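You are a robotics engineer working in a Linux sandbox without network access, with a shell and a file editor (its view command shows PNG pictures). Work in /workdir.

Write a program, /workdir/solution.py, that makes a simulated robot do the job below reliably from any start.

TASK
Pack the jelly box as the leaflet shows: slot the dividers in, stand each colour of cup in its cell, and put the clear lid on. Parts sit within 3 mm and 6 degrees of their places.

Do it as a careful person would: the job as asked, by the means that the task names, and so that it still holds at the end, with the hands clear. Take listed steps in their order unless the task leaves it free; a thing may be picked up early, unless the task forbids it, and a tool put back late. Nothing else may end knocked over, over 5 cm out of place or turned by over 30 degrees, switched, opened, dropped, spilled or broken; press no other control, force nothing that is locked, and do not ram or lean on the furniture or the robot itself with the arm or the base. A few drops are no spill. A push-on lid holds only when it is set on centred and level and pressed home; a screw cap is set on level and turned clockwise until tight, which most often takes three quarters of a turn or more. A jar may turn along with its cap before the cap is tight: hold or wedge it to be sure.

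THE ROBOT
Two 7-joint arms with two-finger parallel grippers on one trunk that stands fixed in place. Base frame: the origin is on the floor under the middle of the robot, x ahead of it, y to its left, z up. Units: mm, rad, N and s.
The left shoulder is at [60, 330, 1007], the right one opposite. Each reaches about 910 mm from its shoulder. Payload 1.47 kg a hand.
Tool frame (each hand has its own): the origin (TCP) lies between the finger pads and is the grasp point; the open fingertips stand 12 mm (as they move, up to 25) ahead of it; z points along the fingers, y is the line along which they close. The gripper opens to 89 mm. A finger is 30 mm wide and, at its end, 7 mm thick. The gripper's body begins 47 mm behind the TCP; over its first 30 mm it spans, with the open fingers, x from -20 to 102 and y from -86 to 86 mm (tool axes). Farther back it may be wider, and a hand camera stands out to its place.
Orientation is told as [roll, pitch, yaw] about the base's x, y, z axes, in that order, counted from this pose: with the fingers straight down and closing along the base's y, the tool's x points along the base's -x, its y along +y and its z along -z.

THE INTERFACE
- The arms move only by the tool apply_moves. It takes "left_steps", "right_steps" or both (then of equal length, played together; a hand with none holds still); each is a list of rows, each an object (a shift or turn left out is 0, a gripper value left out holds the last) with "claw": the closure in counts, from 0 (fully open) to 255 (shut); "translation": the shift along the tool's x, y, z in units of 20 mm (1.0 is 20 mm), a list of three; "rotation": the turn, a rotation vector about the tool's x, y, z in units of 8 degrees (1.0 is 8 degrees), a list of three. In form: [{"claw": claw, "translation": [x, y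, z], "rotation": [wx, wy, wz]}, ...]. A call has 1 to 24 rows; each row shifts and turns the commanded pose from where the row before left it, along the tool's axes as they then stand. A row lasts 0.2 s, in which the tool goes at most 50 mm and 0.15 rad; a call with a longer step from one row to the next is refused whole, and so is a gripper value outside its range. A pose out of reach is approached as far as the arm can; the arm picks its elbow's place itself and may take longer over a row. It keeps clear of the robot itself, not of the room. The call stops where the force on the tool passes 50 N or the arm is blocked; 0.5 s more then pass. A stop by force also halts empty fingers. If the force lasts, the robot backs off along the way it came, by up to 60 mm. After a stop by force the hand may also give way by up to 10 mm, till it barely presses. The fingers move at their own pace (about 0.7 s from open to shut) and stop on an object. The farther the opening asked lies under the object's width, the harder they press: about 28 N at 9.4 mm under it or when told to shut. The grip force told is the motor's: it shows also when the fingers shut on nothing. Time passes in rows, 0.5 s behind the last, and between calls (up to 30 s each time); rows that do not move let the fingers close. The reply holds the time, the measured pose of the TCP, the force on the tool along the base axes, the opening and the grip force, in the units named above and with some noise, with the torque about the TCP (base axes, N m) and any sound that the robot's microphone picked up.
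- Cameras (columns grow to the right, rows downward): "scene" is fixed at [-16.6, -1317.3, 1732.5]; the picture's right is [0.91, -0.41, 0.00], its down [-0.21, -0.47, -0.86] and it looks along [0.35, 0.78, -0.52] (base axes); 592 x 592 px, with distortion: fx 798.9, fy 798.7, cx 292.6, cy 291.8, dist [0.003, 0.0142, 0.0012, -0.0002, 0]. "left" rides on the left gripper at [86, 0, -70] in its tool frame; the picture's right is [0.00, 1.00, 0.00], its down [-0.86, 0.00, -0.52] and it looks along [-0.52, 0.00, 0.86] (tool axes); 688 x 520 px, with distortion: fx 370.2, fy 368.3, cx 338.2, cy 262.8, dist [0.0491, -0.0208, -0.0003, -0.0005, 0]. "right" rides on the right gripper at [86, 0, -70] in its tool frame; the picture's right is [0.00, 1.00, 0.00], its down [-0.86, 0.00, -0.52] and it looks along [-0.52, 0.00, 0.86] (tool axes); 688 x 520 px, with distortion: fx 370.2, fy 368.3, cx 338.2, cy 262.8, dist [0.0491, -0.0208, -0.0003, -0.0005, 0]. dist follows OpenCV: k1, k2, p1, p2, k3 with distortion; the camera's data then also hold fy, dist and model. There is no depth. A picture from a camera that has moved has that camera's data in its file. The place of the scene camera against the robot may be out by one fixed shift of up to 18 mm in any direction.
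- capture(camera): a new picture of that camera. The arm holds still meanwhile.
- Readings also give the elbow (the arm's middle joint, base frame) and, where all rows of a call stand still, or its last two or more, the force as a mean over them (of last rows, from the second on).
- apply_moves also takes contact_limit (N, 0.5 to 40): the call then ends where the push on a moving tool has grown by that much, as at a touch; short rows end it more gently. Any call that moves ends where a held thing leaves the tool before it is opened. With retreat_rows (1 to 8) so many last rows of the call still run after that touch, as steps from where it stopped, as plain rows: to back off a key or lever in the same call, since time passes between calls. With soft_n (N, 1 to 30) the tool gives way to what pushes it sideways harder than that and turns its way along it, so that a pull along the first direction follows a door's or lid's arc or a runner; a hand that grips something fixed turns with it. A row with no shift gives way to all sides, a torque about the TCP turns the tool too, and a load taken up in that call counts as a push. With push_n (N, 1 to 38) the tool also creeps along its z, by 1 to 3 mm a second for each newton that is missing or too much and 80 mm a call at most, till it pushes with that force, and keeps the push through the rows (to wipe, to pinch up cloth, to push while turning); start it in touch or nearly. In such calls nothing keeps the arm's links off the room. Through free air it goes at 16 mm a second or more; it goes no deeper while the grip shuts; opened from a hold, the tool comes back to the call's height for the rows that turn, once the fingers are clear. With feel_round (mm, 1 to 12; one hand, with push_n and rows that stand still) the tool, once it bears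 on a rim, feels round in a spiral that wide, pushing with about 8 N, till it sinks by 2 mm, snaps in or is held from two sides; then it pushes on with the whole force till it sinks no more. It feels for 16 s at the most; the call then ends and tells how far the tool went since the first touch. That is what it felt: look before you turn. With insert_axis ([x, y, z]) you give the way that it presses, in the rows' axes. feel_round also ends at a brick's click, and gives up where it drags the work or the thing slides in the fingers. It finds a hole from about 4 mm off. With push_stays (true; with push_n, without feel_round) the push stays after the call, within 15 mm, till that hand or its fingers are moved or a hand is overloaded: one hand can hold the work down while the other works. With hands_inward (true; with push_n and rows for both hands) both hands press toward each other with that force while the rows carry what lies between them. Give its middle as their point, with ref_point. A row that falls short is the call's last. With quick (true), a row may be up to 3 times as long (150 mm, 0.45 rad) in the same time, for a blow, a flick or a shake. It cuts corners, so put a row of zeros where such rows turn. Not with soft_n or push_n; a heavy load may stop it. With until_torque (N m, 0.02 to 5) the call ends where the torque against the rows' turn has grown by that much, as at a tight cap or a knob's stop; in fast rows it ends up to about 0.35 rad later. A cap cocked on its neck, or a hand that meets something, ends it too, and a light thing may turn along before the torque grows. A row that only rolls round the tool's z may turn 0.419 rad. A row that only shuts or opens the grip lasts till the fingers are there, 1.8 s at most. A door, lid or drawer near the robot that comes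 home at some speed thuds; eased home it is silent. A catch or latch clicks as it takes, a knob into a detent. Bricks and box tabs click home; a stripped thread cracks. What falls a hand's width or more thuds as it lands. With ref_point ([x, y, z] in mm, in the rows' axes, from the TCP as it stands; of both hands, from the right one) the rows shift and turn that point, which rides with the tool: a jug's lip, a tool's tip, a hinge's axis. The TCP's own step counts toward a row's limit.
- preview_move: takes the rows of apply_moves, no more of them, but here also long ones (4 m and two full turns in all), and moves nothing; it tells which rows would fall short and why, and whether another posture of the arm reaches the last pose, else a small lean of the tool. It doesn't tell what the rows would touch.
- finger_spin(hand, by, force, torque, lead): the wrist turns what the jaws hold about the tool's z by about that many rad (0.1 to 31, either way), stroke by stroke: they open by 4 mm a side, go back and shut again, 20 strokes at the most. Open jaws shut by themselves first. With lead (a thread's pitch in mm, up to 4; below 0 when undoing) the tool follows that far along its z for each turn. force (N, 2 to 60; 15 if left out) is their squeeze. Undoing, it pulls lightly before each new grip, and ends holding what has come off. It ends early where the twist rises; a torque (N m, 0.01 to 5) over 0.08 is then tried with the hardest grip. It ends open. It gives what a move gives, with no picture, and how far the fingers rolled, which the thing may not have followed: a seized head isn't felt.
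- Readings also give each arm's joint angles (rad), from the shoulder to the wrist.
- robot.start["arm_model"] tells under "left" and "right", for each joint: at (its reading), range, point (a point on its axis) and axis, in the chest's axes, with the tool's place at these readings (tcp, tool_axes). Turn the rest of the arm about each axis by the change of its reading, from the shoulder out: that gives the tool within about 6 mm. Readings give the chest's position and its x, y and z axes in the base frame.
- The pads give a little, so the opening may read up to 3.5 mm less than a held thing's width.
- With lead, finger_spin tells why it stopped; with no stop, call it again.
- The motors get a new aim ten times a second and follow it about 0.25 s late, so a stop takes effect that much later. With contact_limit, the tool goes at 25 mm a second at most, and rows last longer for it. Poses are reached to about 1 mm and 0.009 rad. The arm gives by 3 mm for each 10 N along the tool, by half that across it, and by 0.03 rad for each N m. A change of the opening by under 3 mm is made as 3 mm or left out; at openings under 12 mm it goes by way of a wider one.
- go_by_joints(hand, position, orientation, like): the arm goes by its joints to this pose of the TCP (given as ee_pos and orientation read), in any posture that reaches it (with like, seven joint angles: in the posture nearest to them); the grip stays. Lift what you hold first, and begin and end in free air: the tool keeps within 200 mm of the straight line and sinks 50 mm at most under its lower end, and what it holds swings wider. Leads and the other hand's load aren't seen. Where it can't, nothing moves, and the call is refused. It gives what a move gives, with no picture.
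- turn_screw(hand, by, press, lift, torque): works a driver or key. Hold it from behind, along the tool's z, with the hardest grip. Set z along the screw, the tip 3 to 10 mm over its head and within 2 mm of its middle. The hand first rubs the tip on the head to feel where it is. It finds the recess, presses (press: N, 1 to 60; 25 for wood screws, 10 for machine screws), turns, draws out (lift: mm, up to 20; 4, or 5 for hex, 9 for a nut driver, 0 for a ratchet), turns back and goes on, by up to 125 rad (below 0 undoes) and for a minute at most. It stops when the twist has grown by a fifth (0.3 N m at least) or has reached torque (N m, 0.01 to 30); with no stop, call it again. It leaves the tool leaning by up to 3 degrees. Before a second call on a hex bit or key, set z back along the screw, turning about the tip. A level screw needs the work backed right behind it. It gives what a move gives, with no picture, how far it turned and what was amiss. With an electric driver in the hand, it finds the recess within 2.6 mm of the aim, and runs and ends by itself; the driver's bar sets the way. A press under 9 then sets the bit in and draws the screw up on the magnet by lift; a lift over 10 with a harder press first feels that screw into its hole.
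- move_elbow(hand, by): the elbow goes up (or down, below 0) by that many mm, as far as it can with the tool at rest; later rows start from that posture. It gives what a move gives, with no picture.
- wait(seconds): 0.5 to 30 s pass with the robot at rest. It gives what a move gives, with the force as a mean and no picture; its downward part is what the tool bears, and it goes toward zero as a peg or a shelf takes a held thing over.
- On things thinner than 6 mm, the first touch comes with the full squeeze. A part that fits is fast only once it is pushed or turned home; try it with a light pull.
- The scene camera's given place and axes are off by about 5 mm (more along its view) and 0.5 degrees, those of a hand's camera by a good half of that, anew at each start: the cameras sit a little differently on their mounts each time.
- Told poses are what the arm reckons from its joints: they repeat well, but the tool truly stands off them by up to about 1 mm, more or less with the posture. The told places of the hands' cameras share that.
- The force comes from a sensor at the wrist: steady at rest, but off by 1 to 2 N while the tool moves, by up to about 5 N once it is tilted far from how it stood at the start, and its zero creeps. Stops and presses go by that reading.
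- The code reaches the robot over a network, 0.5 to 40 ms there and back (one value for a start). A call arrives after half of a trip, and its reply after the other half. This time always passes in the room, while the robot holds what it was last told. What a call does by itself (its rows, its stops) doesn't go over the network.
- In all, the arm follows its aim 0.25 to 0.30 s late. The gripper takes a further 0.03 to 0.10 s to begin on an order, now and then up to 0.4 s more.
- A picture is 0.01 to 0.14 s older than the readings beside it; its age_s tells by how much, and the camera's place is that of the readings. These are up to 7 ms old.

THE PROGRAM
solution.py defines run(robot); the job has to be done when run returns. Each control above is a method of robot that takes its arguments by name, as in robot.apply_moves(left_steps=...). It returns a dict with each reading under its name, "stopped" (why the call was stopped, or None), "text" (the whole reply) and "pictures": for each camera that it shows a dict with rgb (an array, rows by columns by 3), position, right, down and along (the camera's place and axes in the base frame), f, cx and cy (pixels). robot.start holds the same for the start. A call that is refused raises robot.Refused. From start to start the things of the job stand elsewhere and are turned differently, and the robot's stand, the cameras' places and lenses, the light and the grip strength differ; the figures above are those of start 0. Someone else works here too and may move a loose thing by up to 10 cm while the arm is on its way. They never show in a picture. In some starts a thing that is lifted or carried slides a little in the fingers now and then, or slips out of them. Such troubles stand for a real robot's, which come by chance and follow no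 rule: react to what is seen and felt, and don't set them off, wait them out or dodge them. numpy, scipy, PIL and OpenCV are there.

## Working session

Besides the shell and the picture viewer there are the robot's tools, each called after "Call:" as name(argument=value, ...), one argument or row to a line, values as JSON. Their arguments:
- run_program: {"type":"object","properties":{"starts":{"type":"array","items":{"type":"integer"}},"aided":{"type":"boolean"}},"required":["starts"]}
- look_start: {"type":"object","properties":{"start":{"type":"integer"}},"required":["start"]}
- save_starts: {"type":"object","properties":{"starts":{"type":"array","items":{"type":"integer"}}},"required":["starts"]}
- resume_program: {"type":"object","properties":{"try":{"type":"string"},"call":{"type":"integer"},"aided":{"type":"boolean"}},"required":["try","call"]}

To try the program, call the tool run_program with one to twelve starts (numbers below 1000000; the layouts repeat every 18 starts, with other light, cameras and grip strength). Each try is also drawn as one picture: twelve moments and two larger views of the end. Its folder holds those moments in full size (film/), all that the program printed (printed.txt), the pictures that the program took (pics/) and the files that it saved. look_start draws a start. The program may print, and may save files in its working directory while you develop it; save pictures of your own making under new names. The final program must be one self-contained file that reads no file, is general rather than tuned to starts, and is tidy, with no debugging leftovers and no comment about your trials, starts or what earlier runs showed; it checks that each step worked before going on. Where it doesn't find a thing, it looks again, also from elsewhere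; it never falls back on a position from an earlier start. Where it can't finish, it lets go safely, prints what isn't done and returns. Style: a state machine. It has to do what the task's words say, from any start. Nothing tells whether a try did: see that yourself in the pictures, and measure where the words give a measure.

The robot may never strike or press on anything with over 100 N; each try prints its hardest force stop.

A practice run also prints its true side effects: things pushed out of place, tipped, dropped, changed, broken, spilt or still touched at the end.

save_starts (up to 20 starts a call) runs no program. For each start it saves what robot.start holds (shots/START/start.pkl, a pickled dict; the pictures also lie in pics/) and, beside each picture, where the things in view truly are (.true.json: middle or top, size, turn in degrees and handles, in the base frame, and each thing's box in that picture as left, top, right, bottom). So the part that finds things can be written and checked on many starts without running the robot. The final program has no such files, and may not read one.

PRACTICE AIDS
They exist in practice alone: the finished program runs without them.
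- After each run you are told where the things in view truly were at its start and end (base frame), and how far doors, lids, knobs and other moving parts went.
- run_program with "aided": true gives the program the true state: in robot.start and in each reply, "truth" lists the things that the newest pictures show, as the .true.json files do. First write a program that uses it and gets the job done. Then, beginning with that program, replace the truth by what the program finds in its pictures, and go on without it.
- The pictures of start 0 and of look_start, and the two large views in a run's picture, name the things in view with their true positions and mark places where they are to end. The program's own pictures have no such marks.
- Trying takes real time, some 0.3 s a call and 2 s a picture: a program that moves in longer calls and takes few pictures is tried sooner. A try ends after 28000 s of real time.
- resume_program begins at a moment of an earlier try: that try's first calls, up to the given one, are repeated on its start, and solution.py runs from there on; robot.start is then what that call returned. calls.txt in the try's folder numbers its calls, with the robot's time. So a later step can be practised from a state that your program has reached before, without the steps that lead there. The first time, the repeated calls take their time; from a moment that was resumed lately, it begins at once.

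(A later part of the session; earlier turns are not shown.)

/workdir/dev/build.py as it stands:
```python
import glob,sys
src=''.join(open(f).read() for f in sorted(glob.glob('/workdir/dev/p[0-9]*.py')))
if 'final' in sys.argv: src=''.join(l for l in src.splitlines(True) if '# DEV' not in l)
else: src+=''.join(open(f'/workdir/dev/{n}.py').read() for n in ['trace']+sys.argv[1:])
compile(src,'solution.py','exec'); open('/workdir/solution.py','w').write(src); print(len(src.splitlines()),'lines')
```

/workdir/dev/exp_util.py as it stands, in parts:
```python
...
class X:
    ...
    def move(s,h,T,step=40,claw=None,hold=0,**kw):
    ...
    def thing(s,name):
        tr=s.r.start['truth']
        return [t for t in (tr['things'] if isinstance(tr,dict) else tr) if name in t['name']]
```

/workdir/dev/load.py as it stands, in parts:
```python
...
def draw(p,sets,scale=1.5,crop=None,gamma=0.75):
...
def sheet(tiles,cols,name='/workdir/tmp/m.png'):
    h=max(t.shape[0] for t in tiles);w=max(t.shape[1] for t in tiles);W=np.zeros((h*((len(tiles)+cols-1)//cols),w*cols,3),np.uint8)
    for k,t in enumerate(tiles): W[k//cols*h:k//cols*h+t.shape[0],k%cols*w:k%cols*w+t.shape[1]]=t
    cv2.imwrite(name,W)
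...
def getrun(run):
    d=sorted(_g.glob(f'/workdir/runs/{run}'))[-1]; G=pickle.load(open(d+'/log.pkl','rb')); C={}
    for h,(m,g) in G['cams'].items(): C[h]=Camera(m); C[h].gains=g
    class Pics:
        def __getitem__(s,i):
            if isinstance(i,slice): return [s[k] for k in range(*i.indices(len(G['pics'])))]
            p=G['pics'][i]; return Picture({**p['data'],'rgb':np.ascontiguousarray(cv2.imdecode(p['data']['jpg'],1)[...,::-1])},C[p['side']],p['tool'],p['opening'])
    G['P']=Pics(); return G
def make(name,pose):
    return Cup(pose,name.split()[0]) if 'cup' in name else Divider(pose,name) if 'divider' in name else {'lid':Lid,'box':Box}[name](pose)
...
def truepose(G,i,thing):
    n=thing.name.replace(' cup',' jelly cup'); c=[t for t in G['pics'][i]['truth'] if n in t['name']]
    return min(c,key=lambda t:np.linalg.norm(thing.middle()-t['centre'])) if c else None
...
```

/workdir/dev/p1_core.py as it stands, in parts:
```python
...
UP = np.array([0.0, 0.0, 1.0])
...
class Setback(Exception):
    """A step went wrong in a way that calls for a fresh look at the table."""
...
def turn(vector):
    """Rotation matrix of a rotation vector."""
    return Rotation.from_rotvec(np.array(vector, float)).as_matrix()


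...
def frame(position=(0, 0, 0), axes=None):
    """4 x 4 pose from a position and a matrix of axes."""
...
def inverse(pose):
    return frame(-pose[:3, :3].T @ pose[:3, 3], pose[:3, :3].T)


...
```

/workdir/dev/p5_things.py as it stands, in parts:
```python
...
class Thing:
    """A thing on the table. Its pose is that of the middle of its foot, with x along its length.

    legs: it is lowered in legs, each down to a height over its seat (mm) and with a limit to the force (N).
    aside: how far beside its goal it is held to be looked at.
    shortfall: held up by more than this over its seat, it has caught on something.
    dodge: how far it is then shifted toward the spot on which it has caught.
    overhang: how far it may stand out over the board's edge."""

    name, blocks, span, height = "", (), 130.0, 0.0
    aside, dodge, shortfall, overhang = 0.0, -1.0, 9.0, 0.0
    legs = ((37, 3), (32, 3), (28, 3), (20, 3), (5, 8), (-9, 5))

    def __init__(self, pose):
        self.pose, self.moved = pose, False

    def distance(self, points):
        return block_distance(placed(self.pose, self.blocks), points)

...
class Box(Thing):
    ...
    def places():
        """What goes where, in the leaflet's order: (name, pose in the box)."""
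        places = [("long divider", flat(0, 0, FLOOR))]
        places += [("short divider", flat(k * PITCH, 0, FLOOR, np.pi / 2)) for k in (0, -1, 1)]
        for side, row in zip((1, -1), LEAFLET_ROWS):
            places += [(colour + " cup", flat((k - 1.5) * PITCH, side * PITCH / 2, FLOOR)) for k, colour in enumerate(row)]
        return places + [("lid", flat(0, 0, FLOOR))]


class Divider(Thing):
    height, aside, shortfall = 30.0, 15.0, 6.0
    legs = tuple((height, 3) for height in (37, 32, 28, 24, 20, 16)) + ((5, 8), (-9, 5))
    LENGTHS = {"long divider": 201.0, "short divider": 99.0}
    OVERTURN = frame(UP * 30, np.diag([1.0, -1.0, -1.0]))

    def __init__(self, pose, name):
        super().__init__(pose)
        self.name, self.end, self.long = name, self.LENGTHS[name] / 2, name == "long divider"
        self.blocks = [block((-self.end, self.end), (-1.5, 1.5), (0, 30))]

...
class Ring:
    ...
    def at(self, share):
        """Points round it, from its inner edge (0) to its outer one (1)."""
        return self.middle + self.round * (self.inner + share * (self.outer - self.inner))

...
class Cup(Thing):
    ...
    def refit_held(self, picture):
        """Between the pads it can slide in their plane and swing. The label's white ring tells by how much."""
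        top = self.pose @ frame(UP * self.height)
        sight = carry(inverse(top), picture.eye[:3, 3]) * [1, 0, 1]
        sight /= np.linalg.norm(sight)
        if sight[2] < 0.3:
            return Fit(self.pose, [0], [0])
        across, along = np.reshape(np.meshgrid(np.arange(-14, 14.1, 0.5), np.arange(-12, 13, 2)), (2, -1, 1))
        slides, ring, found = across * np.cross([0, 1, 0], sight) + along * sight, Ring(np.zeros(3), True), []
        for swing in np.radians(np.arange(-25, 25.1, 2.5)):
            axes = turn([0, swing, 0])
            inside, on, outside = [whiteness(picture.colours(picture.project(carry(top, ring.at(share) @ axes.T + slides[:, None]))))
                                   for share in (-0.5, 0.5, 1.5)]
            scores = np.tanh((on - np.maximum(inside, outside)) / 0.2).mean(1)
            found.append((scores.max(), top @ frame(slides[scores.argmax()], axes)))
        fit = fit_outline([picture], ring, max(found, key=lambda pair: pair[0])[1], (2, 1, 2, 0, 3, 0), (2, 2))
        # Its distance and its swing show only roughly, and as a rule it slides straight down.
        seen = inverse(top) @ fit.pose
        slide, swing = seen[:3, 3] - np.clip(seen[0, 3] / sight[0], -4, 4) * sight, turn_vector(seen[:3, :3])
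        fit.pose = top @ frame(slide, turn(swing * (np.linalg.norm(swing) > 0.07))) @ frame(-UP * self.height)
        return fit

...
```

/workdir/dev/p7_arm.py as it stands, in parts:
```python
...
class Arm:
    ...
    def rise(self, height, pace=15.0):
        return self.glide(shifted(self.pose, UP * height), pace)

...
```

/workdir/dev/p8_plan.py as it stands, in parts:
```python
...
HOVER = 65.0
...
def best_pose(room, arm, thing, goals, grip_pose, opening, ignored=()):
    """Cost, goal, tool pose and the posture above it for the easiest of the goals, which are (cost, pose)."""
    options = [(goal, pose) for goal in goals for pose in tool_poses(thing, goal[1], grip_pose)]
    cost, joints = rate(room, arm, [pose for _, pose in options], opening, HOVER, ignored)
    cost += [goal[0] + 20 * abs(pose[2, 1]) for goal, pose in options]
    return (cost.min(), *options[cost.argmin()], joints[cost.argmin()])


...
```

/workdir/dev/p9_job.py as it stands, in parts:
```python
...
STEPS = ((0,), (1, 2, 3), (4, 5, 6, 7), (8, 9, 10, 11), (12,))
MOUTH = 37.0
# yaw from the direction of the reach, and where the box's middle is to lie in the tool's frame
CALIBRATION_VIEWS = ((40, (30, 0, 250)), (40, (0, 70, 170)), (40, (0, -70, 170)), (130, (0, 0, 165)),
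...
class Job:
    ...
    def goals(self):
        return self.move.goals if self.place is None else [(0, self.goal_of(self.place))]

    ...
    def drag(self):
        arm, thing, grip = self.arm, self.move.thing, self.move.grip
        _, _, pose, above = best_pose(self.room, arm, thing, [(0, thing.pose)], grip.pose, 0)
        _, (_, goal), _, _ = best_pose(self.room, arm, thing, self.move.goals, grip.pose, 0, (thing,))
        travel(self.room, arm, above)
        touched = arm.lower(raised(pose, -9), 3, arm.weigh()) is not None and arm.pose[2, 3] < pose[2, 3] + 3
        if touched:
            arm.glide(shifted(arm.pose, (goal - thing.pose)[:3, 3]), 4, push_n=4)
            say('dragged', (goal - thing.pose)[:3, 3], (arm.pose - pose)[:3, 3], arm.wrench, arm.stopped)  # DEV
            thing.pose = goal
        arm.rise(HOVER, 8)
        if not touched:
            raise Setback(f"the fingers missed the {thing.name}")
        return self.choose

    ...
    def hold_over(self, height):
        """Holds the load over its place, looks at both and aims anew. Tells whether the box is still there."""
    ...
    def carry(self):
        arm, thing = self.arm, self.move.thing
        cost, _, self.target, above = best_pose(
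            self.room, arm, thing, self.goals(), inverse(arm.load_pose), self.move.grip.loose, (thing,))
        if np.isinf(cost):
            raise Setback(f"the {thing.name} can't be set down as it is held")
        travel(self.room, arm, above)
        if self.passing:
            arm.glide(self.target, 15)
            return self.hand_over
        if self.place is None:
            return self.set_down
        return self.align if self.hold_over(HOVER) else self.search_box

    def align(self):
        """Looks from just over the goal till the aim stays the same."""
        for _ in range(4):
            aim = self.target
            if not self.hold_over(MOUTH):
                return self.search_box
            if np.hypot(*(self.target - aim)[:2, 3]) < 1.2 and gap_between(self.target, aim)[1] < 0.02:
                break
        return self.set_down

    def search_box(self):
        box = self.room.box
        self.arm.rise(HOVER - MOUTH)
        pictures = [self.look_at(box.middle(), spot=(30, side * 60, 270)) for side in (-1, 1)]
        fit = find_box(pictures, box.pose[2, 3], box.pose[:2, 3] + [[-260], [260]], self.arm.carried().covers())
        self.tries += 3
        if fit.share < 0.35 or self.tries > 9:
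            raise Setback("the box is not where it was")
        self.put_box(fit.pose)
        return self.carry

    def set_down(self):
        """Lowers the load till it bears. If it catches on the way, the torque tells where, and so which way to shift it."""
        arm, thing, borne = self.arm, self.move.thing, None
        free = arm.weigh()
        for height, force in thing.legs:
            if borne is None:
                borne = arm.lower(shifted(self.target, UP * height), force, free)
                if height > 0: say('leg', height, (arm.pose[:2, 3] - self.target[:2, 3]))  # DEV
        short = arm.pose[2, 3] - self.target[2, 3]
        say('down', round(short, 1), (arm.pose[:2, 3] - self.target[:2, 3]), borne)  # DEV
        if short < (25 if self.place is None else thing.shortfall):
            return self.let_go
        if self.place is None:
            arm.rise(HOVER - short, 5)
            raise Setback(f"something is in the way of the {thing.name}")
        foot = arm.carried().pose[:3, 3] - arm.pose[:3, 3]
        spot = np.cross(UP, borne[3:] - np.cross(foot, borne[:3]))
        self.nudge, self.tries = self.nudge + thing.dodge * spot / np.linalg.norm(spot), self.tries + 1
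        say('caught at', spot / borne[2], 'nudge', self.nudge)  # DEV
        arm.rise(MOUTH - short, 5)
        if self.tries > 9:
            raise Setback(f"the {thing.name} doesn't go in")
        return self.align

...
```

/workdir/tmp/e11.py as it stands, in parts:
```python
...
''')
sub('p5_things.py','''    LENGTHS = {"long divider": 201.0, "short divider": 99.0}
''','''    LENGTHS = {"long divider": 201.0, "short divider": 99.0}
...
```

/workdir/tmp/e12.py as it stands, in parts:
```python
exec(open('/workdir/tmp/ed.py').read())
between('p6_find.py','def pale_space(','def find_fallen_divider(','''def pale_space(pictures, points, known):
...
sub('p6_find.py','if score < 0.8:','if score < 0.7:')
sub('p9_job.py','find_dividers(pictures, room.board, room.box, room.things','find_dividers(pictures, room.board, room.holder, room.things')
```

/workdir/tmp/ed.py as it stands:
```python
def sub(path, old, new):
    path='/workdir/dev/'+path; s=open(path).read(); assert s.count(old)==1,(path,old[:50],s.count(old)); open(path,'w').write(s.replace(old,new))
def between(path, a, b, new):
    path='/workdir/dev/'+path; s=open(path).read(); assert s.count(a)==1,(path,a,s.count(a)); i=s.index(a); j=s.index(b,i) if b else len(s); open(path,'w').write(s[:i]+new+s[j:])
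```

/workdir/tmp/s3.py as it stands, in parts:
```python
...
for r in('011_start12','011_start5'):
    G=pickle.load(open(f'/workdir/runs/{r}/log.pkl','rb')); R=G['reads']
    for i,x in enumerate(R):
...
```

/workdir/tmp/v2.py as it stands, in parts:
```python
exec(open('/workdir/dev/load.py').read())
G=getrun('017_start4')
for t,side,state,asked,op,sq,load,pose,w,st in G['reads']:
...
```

View /workdir/tmp/m.png

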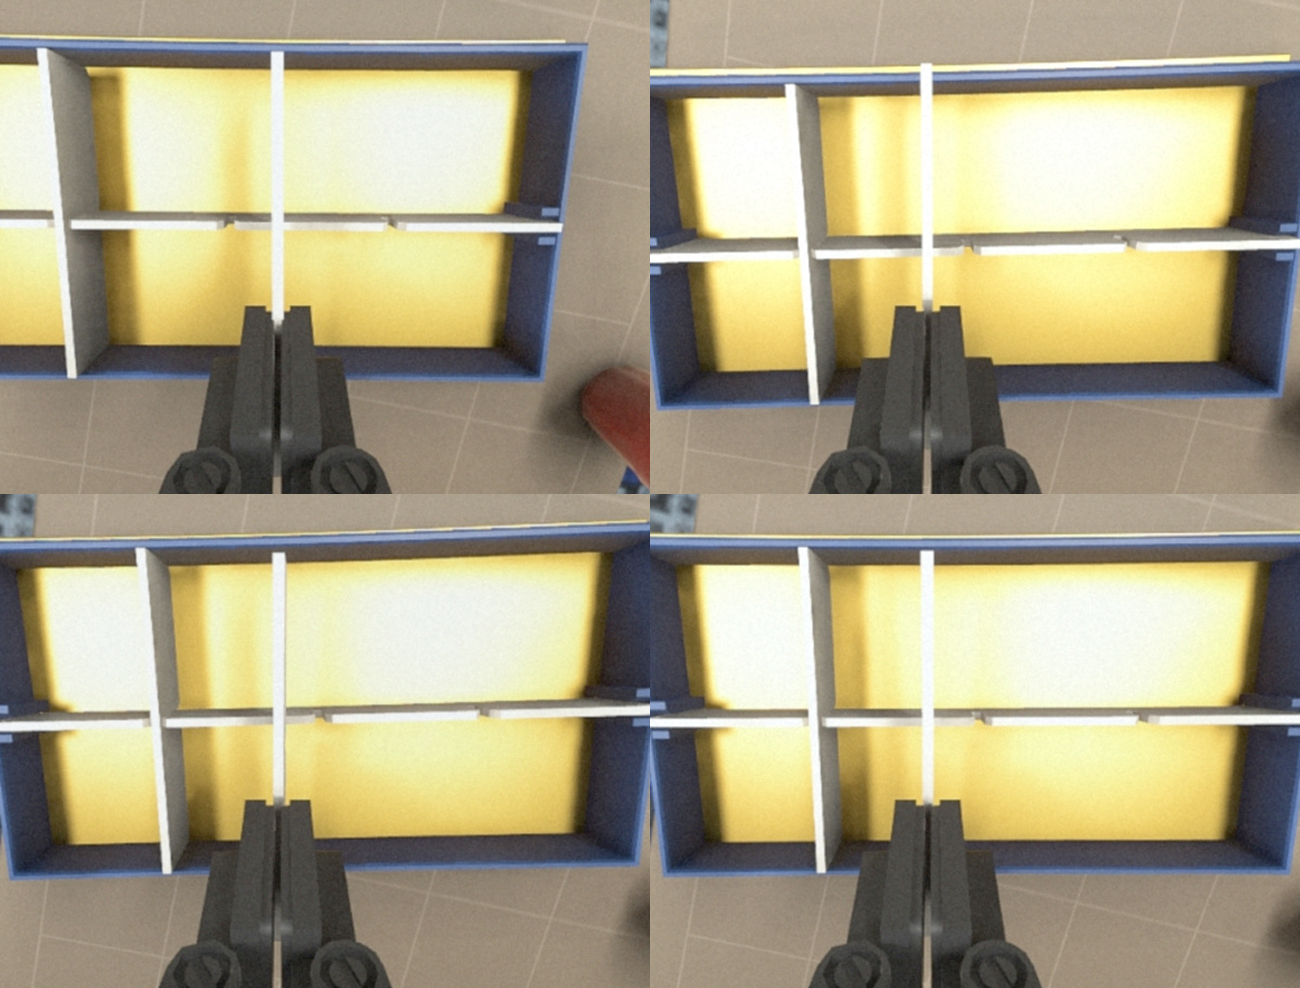

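```bash
cd /workdir && cat > tmp/v3.py <<'E'
exec(open('/workdir/dev/load.py').read())
import re
for run in ('017_start4','017_start5','017_start13'):
    G=getrun(run); L=G['lines']
    k=[i for i,l in enumerate(L) if 'fingers missed' in l][0]
    print(run); print('\n'.join(l[:150] for l in L[k-5:k+1]))
    e=[e for e in G['events'] if e['kind']=='fit' and e['n']==int(re.search(r'p(\d+)',L[k+1]).group(1))][-1]
    c=make(e['name'],e['after']); print(' before',truepose(G,e['n']-1,c)); 
    n=e['name'].replace(' cup',' jelly cup'); print(' after',{tuple(t['centre'])+(t['tilt'],) for p in G['pics'][e['n']:e['n']+24] for t in p['truth'] if t['name']==n})
E
python3 tmp/v3.py; sed -n '/^1129 grip/,/^1238 grip/p' runs/017_start10/log.txt | grep -v "leg\|==\|fit box" | cut -c1-150; sed -n '/^1248 grip/,/^1551 grip/p' runs/017_start4/log.txt | grep -v "leg\|==\|\[(" | cut -c1-150
```

```text
017_start4
879 fit red cup p105 [142 140] [144 144] moved [0.  0.  0.1] [0. 0. 0.] err[ 0.7  0.3 -0.3] tilt 0/0
879 seat red cup [-227.3   58.7   -5.1] [0. 0.]
879 == grasp p106 cpu68
881 fit red cup p106 [136 142 138] [144 144 144] moved [-0.1 -0.2  0.2] [0. 0. 0.] err[ 0.6  0.1 -0.1] tilt 0/0
894 grip red cup left cost 12 23 [-0.2  0.2  0.2] 29.60 0.10 
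896 SETBACK the fingers missed the red cup
 before {'name': 'red jelly cup', 'centre': [515.0, 101.0, 792.0], 'size': [37.0, 37.0, 46.0], 'yaw': 35.0, 'tilt': 0, 'foot_top_z': [769.0, 815.0]}
 after {(631.0, 484.0, 777.0, 84), (597.0, 153.0, 792.0, 0)}
017_start5
788 fit purple cup p109 [127 135] [144 144] moved [0. 0. 0.] [0. 0. 0.] err[-0.4 -1.9  0. ] tilt 0/0
788 seat purple cup [144.6 140.2  -5.3] [0. 0.]
788 == grasp p110 cpu66
791 fit purple cup p110 [128 139 135] [144 144 144] moved [-0.   0.1  0.2] [0. 0. 0.] err[-0.4 -1.8  0.2] tilt 0/0
803 grip purple cup left cost 0 19 [-0.   0.   0.2] 28.80 0.00 
806 SETBACK the fingers missed the purple cup
 before {'name': 'purple jelly cup', 'centre': [561.0, 230.0, 792.0], 'size': [37.0, 37.0, 46.0], 'yaw': -70.0, 'tilt': 0, 'foot_top_z': [769.0, 815.0]}
 after {(566.0, 288.0, 792.0, 0), (649.0, -66.0, 796.0, 0)}
017_start13
446 fit purple cup p67 [144 141] [144 144] moved [ 0.  -0.   0.1] [0. 0. 0.] err[ 1.2  1.1 -0.5] tilt 0/0
446 seat purple cup [ 275.9 -124.6   -4.8] [0. 0.]
446 == grasp p68 cpu52
451 fit purple cup p68 [144 141 135] [144 144 144] moved [-0.   0.   0.3] [0. 0. 0.] err[ 1.2  1.1 -0.3] tilt 0/0
463 grip purple cup left cost 0 12 [-0.2 -0.  -0.2] 29.20 0.00 
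466 SETBACK the fingers missed the purple cup
 before {'name': 'purple jelly cup', 'centre': [673.0, 210.0, 792.0], 'size': [37.0, 37.0, 46.0], 'yaw': -82.0, 'tilt': 0, 'foot_top_z': [769.0, 815.0]}
 after {(640.0, 154.0, 792.0, 0), (668.0, 279.0, 792.0, 0)}
1129 grip green cup left cost 0 15 [-0.  -0.2  0.3] 36.00 10.10 
1135 held green cup p152 [83] [83] moved [-0.9 -0.1 -1. ] [0. 0. 0.] err[-1.5  2.5 -3.7] tilt 0/1
1138 held green cup p153 [82] [83] moved [-0.  -0.  -0.1] [0. 0. 0.] err[-1.8  2.3 -3.4] tilt 0/1
1149 down -3.80 [ 0.6 -0.8] [ -0.2   0.2   3.1   0.   10.  -10. ]
1159 fit green cup p155 [141 136] [144 144] moved [-4.3  0.  -1. ] [0. 0. 0.] err[-0.   0.6 -0.7] tilt 0/0
1159 seat green cup [-2.4  3.4 -1. ] [0. 0.]
1166 fit green cup p157 [133 138] [144 144] moved [ 0.2  0.  -0.2] [0. 0. 0.] err[-0.1  0.7 -0.9] tilt 0/0
1166 fit green cup p157 [133 140] [144 144] moved [-0. -0. -0.] [0. 0. 0.] err[-0.1  0.7 -0.9] tilt 0/0
1166 seat green cup [-2.3  3.3 -1.1] [0. 0.]
1166 fit green cup p157 [133 140] [144 144] moved [-0.  0. -0.] [0. 0. 0.] err[-0.1  0.7 -0.9] tilt 0/0
1166 seat green cup [-1.9  3.6 -1.1] [0. 0.]
1170 fit green cup p158 [134 138 143] [144 144 144] moved [ 0.   0.1 -0. ] [0. 0. 0.] err[-0.2  0.6 -1. ] tilt 0/0
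1180 grip green cup left cost 36 51 [ 0.2 -0.3 -0. ] 35.60 9.70 
1186 held green cup p159 [83] [83] moved [-0.  -0.1 -2.3] [0. 0. 0.] err[-0.  -0.3 -3. ] tilt 0/1
1188 held green cup p160 [83] [83] moved [ 6.  -0.  -2.1] [  0.  -15.2  -0. ] err[-4.8 -3.4 -5. ] tilt 15/0
1191 held green cup p161 [69] [83] moved [-4.  -0.   0.2] [-0. 11. -0.] err[ 0.4 -0.4 -6. ] tilt 11/15
1193 held green cup p162 [83] [83] moved [3.9 0.  0.2] [  0.  -10.6   0. ] err[-4.4 -2.9 -5.5] tilt 11/4
1195 held green cup p163 [69] [83] moved [-3.9 -0.   0.5] [-0.  10.9 -0. ] err[ 0.1 -0.4 -6.4] tilt 11/14
1208 down -5.60 [0.9 0.1] [ -0.2   0.4   3.5 -10.   80.   20. ]
1218 fit green cup p165 [141 140] [144 144] moved [-2.9  0.1 -1.2] [0. 0. 0.] err[ 0.3 -0.1 -0.9] tilt 0/0
1218 seat green cup [-1.8 -1.9 -1.2] [0. 0.]
1224 fit green cup p167 [141 135] [144 144] moved [-0.  -0.  -0.2] [0. 0. 0.] err[ 0.3 -0.1 -1.2] tilt 0/0
1224 fit green cup p167 [141 135] [144 144] moved [-0.  0.  0.] [0. 0. 0.] err[ 0.3 -0.1 -1.2] tilt 0/0
1224 seat green cup [-1.8 -1.9 -1.4] [0. 0.]
1224 fit green cup p167 [141 135] [144 144] moved [-0. -0.  0.] [0. 0. 0.] err[ 0.3 -0.1 -1.2] tilt 0/0
1224 seat green cup [-1.4 -1.7 -1.4] [0. 0.]
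1227 fit green cup p168 [141 136 137] [144 144 144] moved [0.  0.  0.1] [0. 0. 0.] err[ 0.3 -0.1 -1.1] tilt 0/0
1238 grip green cup left cost 0 19 [-0.1 -0.5 -0.4] 35.60 10.40 
1248 grip green cup left cost 12 42 [-0.   0.1 -0.2] 35.90 8.90 
1254 DIP green cup 31.40 0.10
1254 SETBACK the green cup has slipped out of the fingers
1350 box [np.float64(0.62), np.float64(0.62)]
1350 []
1350 world lon[ 0.9 -0.3  0. ] sho[0.9 0.7 0.1] sho[ 0.6 -0.4  0.6] sho[ 0.9 -0.2  0.9] pur[ 1.1 -0.3  0.2] gre[ 1.5  0.2 -0.4] ora[ 0.9 -0.1 -0.2] re
1398 fit green cup p181 [54 44] [76 80] moved [-1.4 -0.3 -1.1] [-9.4 -1.3  1.1] err[0.3 0.8 1.2] tilt 83/84
1398 fit green cup p181 [55 47] [76 80] moved [ 0.1  0.1 -0.2] [-0.8 -0.9  0.1] err[0.3 0.6 1.1] tilt 82/84
1403 fit green cup p182 [56 48 87] [ 76  80 144] moved [-0.2  0.1  0.2] [-0.3 -1.7  0. ] err[0.2 0.7 1.3] tilt 80/84
1414 grip green cup left cost 40 50 [-0.8 -0.6  0.1] 35.90 9.30 
1434 down 1.40 [0.4 0.1] [  0.4   0.4   3.6 -10.   50.  -50. ]
1448 fit green cup p184 [137 133] [144 144] moved [ 0.7 -0.3 -0.5] [0. 0. 0.] err[0.5 1.  0.4] tilt 0/0
1448 fit green cup p184 [136 135] [144 144] moved [ 0.   0.  -0.1] [0. 0. 0.] err[0.5 1.  0.3] tilt 0/0
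1448 seat green cup [-10.6 161.   -4.5] [0. 0.]
1452 fit green cup p185 [131 138 130] [144 144 144] moved [ 0.   0.2 -0.2] [0. 0. 0.] err[0.5 0.8 0. ] tilt 0/0
1462 grip green cup left cost 12 43 [0.2 0.  0.9] 35.90 9.50 
1466 SETBACK the green cup can't be set down as it is held
1481 down 0.30 [ 0.2 -0.1] [ -0.1   0.    3.1  50.  -20.    0. ]
1492 fit green cup p187 [142 141] [144 144] moved [-0.1  0.  -0.5] [0. 0. 0.] err[ 0.5  0.8 -0.5] tilt 0/0
1492 fit green cup p187 [142 141] [144 144] moved [ 0. -0. -0.] [0. 0. 0.] err[ 0.5  0.8 -0.5] tilt 0/0
1492 seat green cup [-10.6 160.8  -5.3] [0. 0.]
1495 fit green cup p188 [142 141 139] [144 144 144] moved [-0. -0.  0.] [0. 0. 0.] err[ 0.5  0.8 -0.5] tilt 0/0
1507 grip green cup left cost 12 42 [0.1 0.1 1. ] 35.90 9.00 
1510 SETBACK the green cup can't be set down as it is held
1523 down -0.00 [ 0.4 -0.4] [ -0.4  -0.1   2.9  40.  -60.   20. ]
1536 fit green cup p190 [141 143] [144 144] moved [-0.2  0.6  0.4] [0. 0. 0.] err[ 0.5  0.2 -0.1] tilt 0/0
1536 fit green cup p190 [139 143] [144 144] moved [ 0.  0. -0.] [0. 0. 0.] err[ 0.5  0.2 -0.1] tilt 0/0
1536 seat green cup [-10.8 160.2  -4.9] [0. 0.]
1539 fit green cup p191 [138 143 131] [144 144 144] moved [-0.  0.  0.] [0. 0. 0.] err[ 0.5  0.1 -0. ] tilt 0/0
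1551 grip green cup left cost 12 43 [-0.4 -0.3  0. ] 35.90 9.50 
```

```bash
cd /workdir && sed -n '/^1084 grip/,/^1149 down/p' runs/017_start10/log.txt | grep -v "leg\|==" | cut -c1-150; cat > tmp/v4.py <<'E'
exec(open('/workdir/dev/load.py').read())
G=getrun('017_start10')
for t,side,state,asked,op,sq,load,pose,w,st in G['reads']:
    if 1120<t<1139: print(round(t,1),state,op,sq,pose[:3,3],pose[:3,2].round(2).tolist(),w,st or '')
tiles=[]
for i in (151,152,153,159,160,161):
    p=G['P'][i]; tiles.append(draw(p,[],1.2,(160,140,520,480))); 
    print(i,[ (carry(inverse(p.tool),t['centre']),t['tilt']) for t in G['pics'][i]['truth'] if 'green' in t['name'] and np.linalg.norm(t['centre']-p.tool[:3,3])<130])
sheet(tiles,3)
E
python3 tmp/v4.py | cut -c1-200
```

```text
1084 grip green cup left cost 40 52 [ 0.1 -0.8 -0. ] 36.00 10.50 
1105 down 1.10 [ 0.2 -0.7] [-0.3 -0.4  3.2 70.  20.  10. ]
1116 fit green cup p150 [142 144] [144 144] moved [ 2.8 -1.1 -2.1] [0. 0. 0.] err[ 0.4 -0.2 -1.9] tilt 0/0
1116 fit green cup p150 [142 143] [144 144] moved [ 0. -0. -0.] [0. 0. 0.] err[ 0.3 -0.2 -1.9] tilt 0/0
1116 seat green cup [ 120.4 -231.4   -6.1] [0. 0.]
1118 fit green cup p151 [142 140 135] [144 144 144] moved [-0.1  0.   0.3] [0. 0. 0.] err[ 0.3 -0.1 -1.5] tilt 0/0
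1129 grip green cup left cost 0 15 [-0.  -0.2  0.3] 36.00 10.10 
1135 held green cup p152 [83] [83] moved [-0.9 -0.1 -1. ] [0. 0. 0.] err[-1.5  2.5 -3.7] tilt 0/1
1135 fit box p152 [78] [123] moved [-0.4  0.5 -0. ] [0. 0. 0.] err[-0.1  0.2  0.2] tilt 0/0 yaw0.1
1138 held green cup p153 [82] [83] moved [-0.  -0.  -0.1] [0. 0. 0.] err[-1.8  2.3 -3.4] tilt 0/1
1138 fit box p153 [59] [104] moved [ 0.3 -0.  -0. ] [0. 0. 0.] err[-0.4  0.2  0.2] tilt 0/0 yaw0.2
1149 down -3.80 [ 0.6 -0.8] [ -0.2   0.2   3.1   0.   10.  -10. ]
1123.0 grasp 45.6 0.1 [405.7 397.  861.6] [0.0, -0.0, -1.0] [ -0.2  -0.1   0.5   0.  -50.   10. ] 
1125.2 grasp 45.6 0.0 [405.5 396.8 845.4] [-0.0, -0.0, -1.0] [ 0.1 -0.2  0.  10.  20.   0. ] 
1127.8 grasp 45.6 0.1 [405.4 396.7 825.9] [0.0, 0.01, -1.0] [ -0.1  -0.2   0.7  20.  -20.    0. ] 
1128.7 grasp 36.0 10.1 [405.5 396.6 826.2] [0.0, 0.01, -1.0] [ -0.1  -0.1   0.8  10.  -20.    0. ] 
1130.5 lift 35.6 10.5 [405.4 397.  845.7] [0.0, 0.01, -1.0] [ -0.1   0.1  -0.3 -20.  -20.    0. ] 
1131.9 lift 35.6 10.4 [404.8 397.1 890.7] [0.0, 0.01, -1.0] [ -0.4  -0.2  -0.4  10.  -70.   10. ] 
1133.4 carry 35.6 10.1 [488.7 148.8 896.4] [-0.0, -0.0, -1.0] [ -0.2  -0.1  -0.4 -10.  -30.    0. ] 
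1134.2 carry 35.6 10.1 [488.6 149.9 896.8] [0.0, 0.0, -1.0] [  0.    0.   -0.3 -20.  -10.    0. ] 
1134.9 carry 35.6 10.1 [488.9 150.2 896.7] [0.0, 0.0, -1.0] [ -0.1   0.   -0.3 -10.  -30.    0. ] 
1136.8 align 35.6 9.8 [487.7 149.9 869.9] [0.0, 0.0, -1.0] [ -0.4  -0.2  -0.1  10.  -60.   10. ] 
1137.5 align 35.6 9.4 [487.6 150.  870.1] [0.0, 0.0, -1.0] [ -0.2  -0.1  -0.1  10.  -50.   10. ] 
151 [(array([-0.5, -0.2, 98.2]), 0)]
152 [(array([ 71.2,   1.1, 100.7]), 0), (array([ 3.8,  0.2, 32.7]), 1)]
153 [(array([71.8, -0.1, 74.1]), 0), (array([ 3.8, -0.2, 33.1]), 1)]
159 [(array([-58.9,  70.5,  87.1]), 0), (array([-18.9,  -0.3,  33.9]), 1)]
160 [(array([-42.7,  70.7,  66.4]), 0), (array([-19.2,  -0. ,  33.8]), 0)]
161 [(array([-55.9,  70.4,  56.6]), 0), (array([-19.7,  -0.7,  33.6]), 15)]
```

View /workdir/tmp/m.png

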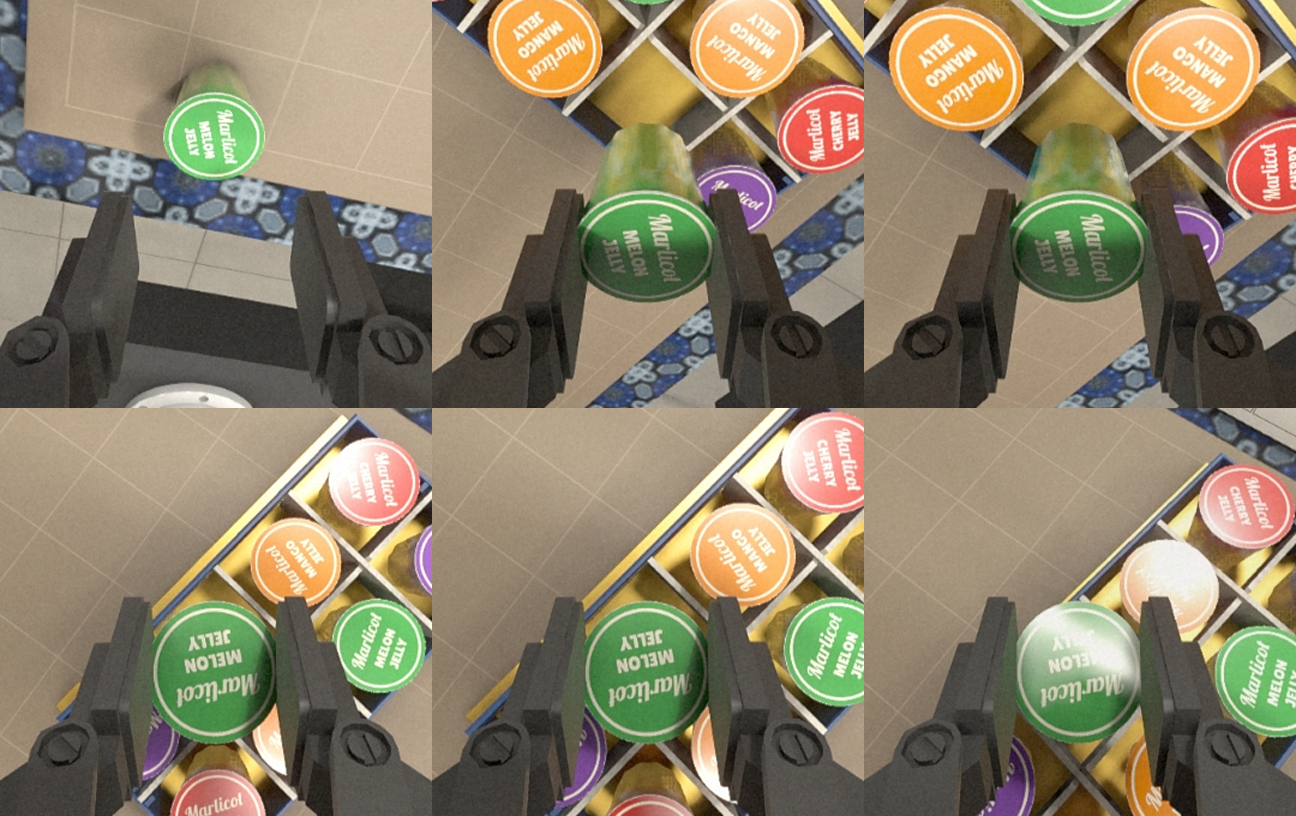

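```bash
cd /workdir && cat > tmp/e.py <<'E'
exec(open('/workdir/tmp/ed.py').read())
sub('p5_things.py','''    aside: how far beside its goal it is held to be looked at.
    shortfall: held up by more than this over its seat, it has caught on something.
    dodge: how far it is then shifted toward the spot on which it has caught.
''','''    mouth, aside: how far over and beside its goal it is held to be looked at.
    dodge: where it catches on something, how far it is shifted toward that spot.
''')
sub('p5_things.py','aside, dodge, shortfall, overhang = 0.0, -1.0, 9.0, 0.0','mouth, aside, dodge, overhang = 37.0, 0.0, -1.0, 0.0')
sub('p5_things.py','''    height, aside, shortfall = 30.0, 15.0, 6.0
    legs = tuple((height, 3) for height in (37, 32, 28, 24, 20, 16))''','''    height, mouth, aside = 30.0, 48.0, 15.0
    legs = tuple((height, 3) for height in (46, 37, 32, 28, 24, 20, 16))''')
sub('p5_things.py','''        fit.pose = top @ frame(slide, turn(swing * (np.linalg.norm(swing) > 0.07))) @ frame(-UP * self.height)
''','''        swung = np.linalg.norm(swing) > 0.07 and sight[2] < 0.95
        fit.pose = top @ frame(slide, turn(swing * swung)) @ frame(-UP * self.height)
''')
sub('p9_job.py','MOUTH = 37.0\n','''# how far a load may have slid down in the fingers unseen
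SLIDE = 12.5
''')
sub('p9_job.py','''        cost, _, self.target, above = best_pose(
            self.room, arm, thing, self.goals(), inverse(arm.load_pose), self.move.grip.loose, (thing,))
        if np.isinf(cost):
            raise Setback(f"the {thing.name} can't be set down as it is held")
''','''        for held in (inverse(arm.load_pose), self.move.grip.pose):
            cost, _, self.target, above = best_pose(self.room, arm, thing, self.goals(), held, self.move.grip.loose, (thing,))
            if np.isfinite(cost):
                break
        else:
            raise Setback(f"the {thing.name} can't be set down as it is held")
''')
sub('p9_job.py','if not self.hold_over(MOUTH):','if not self.hold_over(self.move.thing.mouth):')
sub('p9_job.py','self.arm.rise(HOVER - MOUTH)','self.arm.rise(HOVER - self.move.thing.mouth)')
sub('p9_job.py','(25 if self.place is None else thing.shortfall)','(2 * SLIDE if self.place is None else SLIDE)')
sub('p9_job.py','arm.rise(MOUTH - short, 5)','arm.rise(thing.mouth - short, 5)')
sub('p9_job.py','spot / np.linalg.norm(spot), self.tries + 1','spot / np.linalg.norm(spot), self.tries + 2')
E
python3 tmp/e.py; grep -n "MOUTH\|shortfall" dev/p*.py; cat > dev/endcheck.py <<'E'
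"""endcheck.py RUN (aided logs) or endcheck.py < pasted 'truly, at the end' lines"""
import sys,re,glob,pickle,numpy as np
def check(tag,T):
    b=[t for t in T if 'base' in t[0]][0]; a=np.radians(b[2]); R=np.array([[np.cos(a),np.sin(a)],[-np.sin(a),np.cos(a)]])
    C=['purple','green','orange','red']; worst={}; n=0
    for name,c,yaw in T:
        p=R@(np.array(c[:2])-b[1][:2]); k=name.split()[0]
        if 'cup' in name: i=C.index(k); S=[((i-1.5)*50.5,25.25),((1.5-i)*50.5,-25.25)]; z=796; dy=0; kind='cup'
        elif name=='long divider': S=[(0,0)]; z=788; dy=yaw-b[2]; kind='div'
        elif name=='short divider': S=[(x,0) for x in(-50.5,0,50.5)]; z=788; dy=yaw-b[2]-90; kind='div'
        elif 'lid' in name: S=[(0,0)]; z=812; dy=yaw-b[2]; kind='lid'
        else: continue
        n+=1; e=min(np.hypot(*(p-s)) for s in S); e=np.hypot(e,c[2]-z); d=abs((dy+90)%180-90)
        worst[kind]=np.maximum(worst.get(kind,(0,0)),(e,d))
    print(tag,n,'parts',{k:f'{v[0]:.1f}mm/{v[1]:.0f}deg' for k,v in worst.items()},'OK' if all(v[0]<=3 and v[1]<=6 for v in worst.values()) else 'BAD')
if len(sys.argv)>1:
    for d in sorted(glob.glob(f'/workdir/runs/{sys.argv[1]}_*')):
        G=pickle.load(open(d+'/log.pkl','rb')); T=max([p['truth'] for p in G['pics'][-2:]],key=len)
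        check(d.split('/')[-1],[(t['name'],t['centre'],t['yaw']) for t in T])
else:
    for l in sys.stdin:
        T=[(n.strip(),[float(x) for x in c.split(',')],float(y)) for n,c,y in re.findall(r'([a-z ]+) middle \[([^]]*)\], turned (-?[\d.]+)',l)]
        if T: check(l.split()[0],T)
E
python3 dev/endcheck.py 017; python3 dev/endcheck.py 013;  python3 dev/build.py
```

```text
017_start10 13 parts {'div': '1.4mm/0deg', 'cup': '1.4mm/0deg', 'lid': '1.4mm/0deg'} OK
017_start11 13 parts {'div': '1.4mm/1deg', 'cup': '1.9mm/0deg', 'lid': '1.0mm/0deg'} OK
017_start13 13 parts {'div': '0.5mm/0deg', 'cup': '1.8mm/0deg', 'lid': '0.0mm/0deg'} OK
017_start15 13 parts {'div': '1.1mm/1deg', 'cup': '1.3mm/0deg', 'lid': '1.0mm/1deg'} OK
017_start16 13 parts {'div': '1.1mm/0deg', 'cup': '1.9mm/0deg', 'lid': '0.0mm/0deg'} OK
017_start17 13 parts {'div': '1.1mm/1deg', 'cup': '1.5mm/0deg', 'lid': '1.0mm/0deg'} OK
017_start4 13 parts {'div': '1.1mm/0deg', 'cup': '1.4mm/0deg', 'lid': '0.0mm/0deg'} OK
017_start5 13 parts {'div': '1.0mm/0deg', 'cup': '1.5mm/0deg', 'lid': '1.0mm/0deg'} OK
013_start1 13 parts {'div': '1.0mm/0deg', 'cup': '1.8mm/0deg', 'lid': '0.0mm/0deg'} OK
013_start14 13 parts {'div': '1.1mm/1deg', 'cup': '2.2mm/0deg', 'lid': '1.0mm/0deg'} OK
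013_start4 13 parts {'div': '1.6mm/0deg', 'cup': '419.6mm/0deg', 'lid': '245.2mm/79deg'} BAD
013_start6 13 parts {'div': '1.0mm/0deg', 'cup': '1.7mm/0deg', 'lid': '0.0mm/0deg'} OK
013_start7 13 parts {'div': '1.1mm/0deg', 'cup': '1.3mm/0deg', 'lid': '0.0mm/0deg'} OK
013_start8 13 parts {'div': '1.1mm/0deg', 'cup': '1.5mm/0deg', 'lid': '1.0mm/0deg'} OK
2199 lines
```

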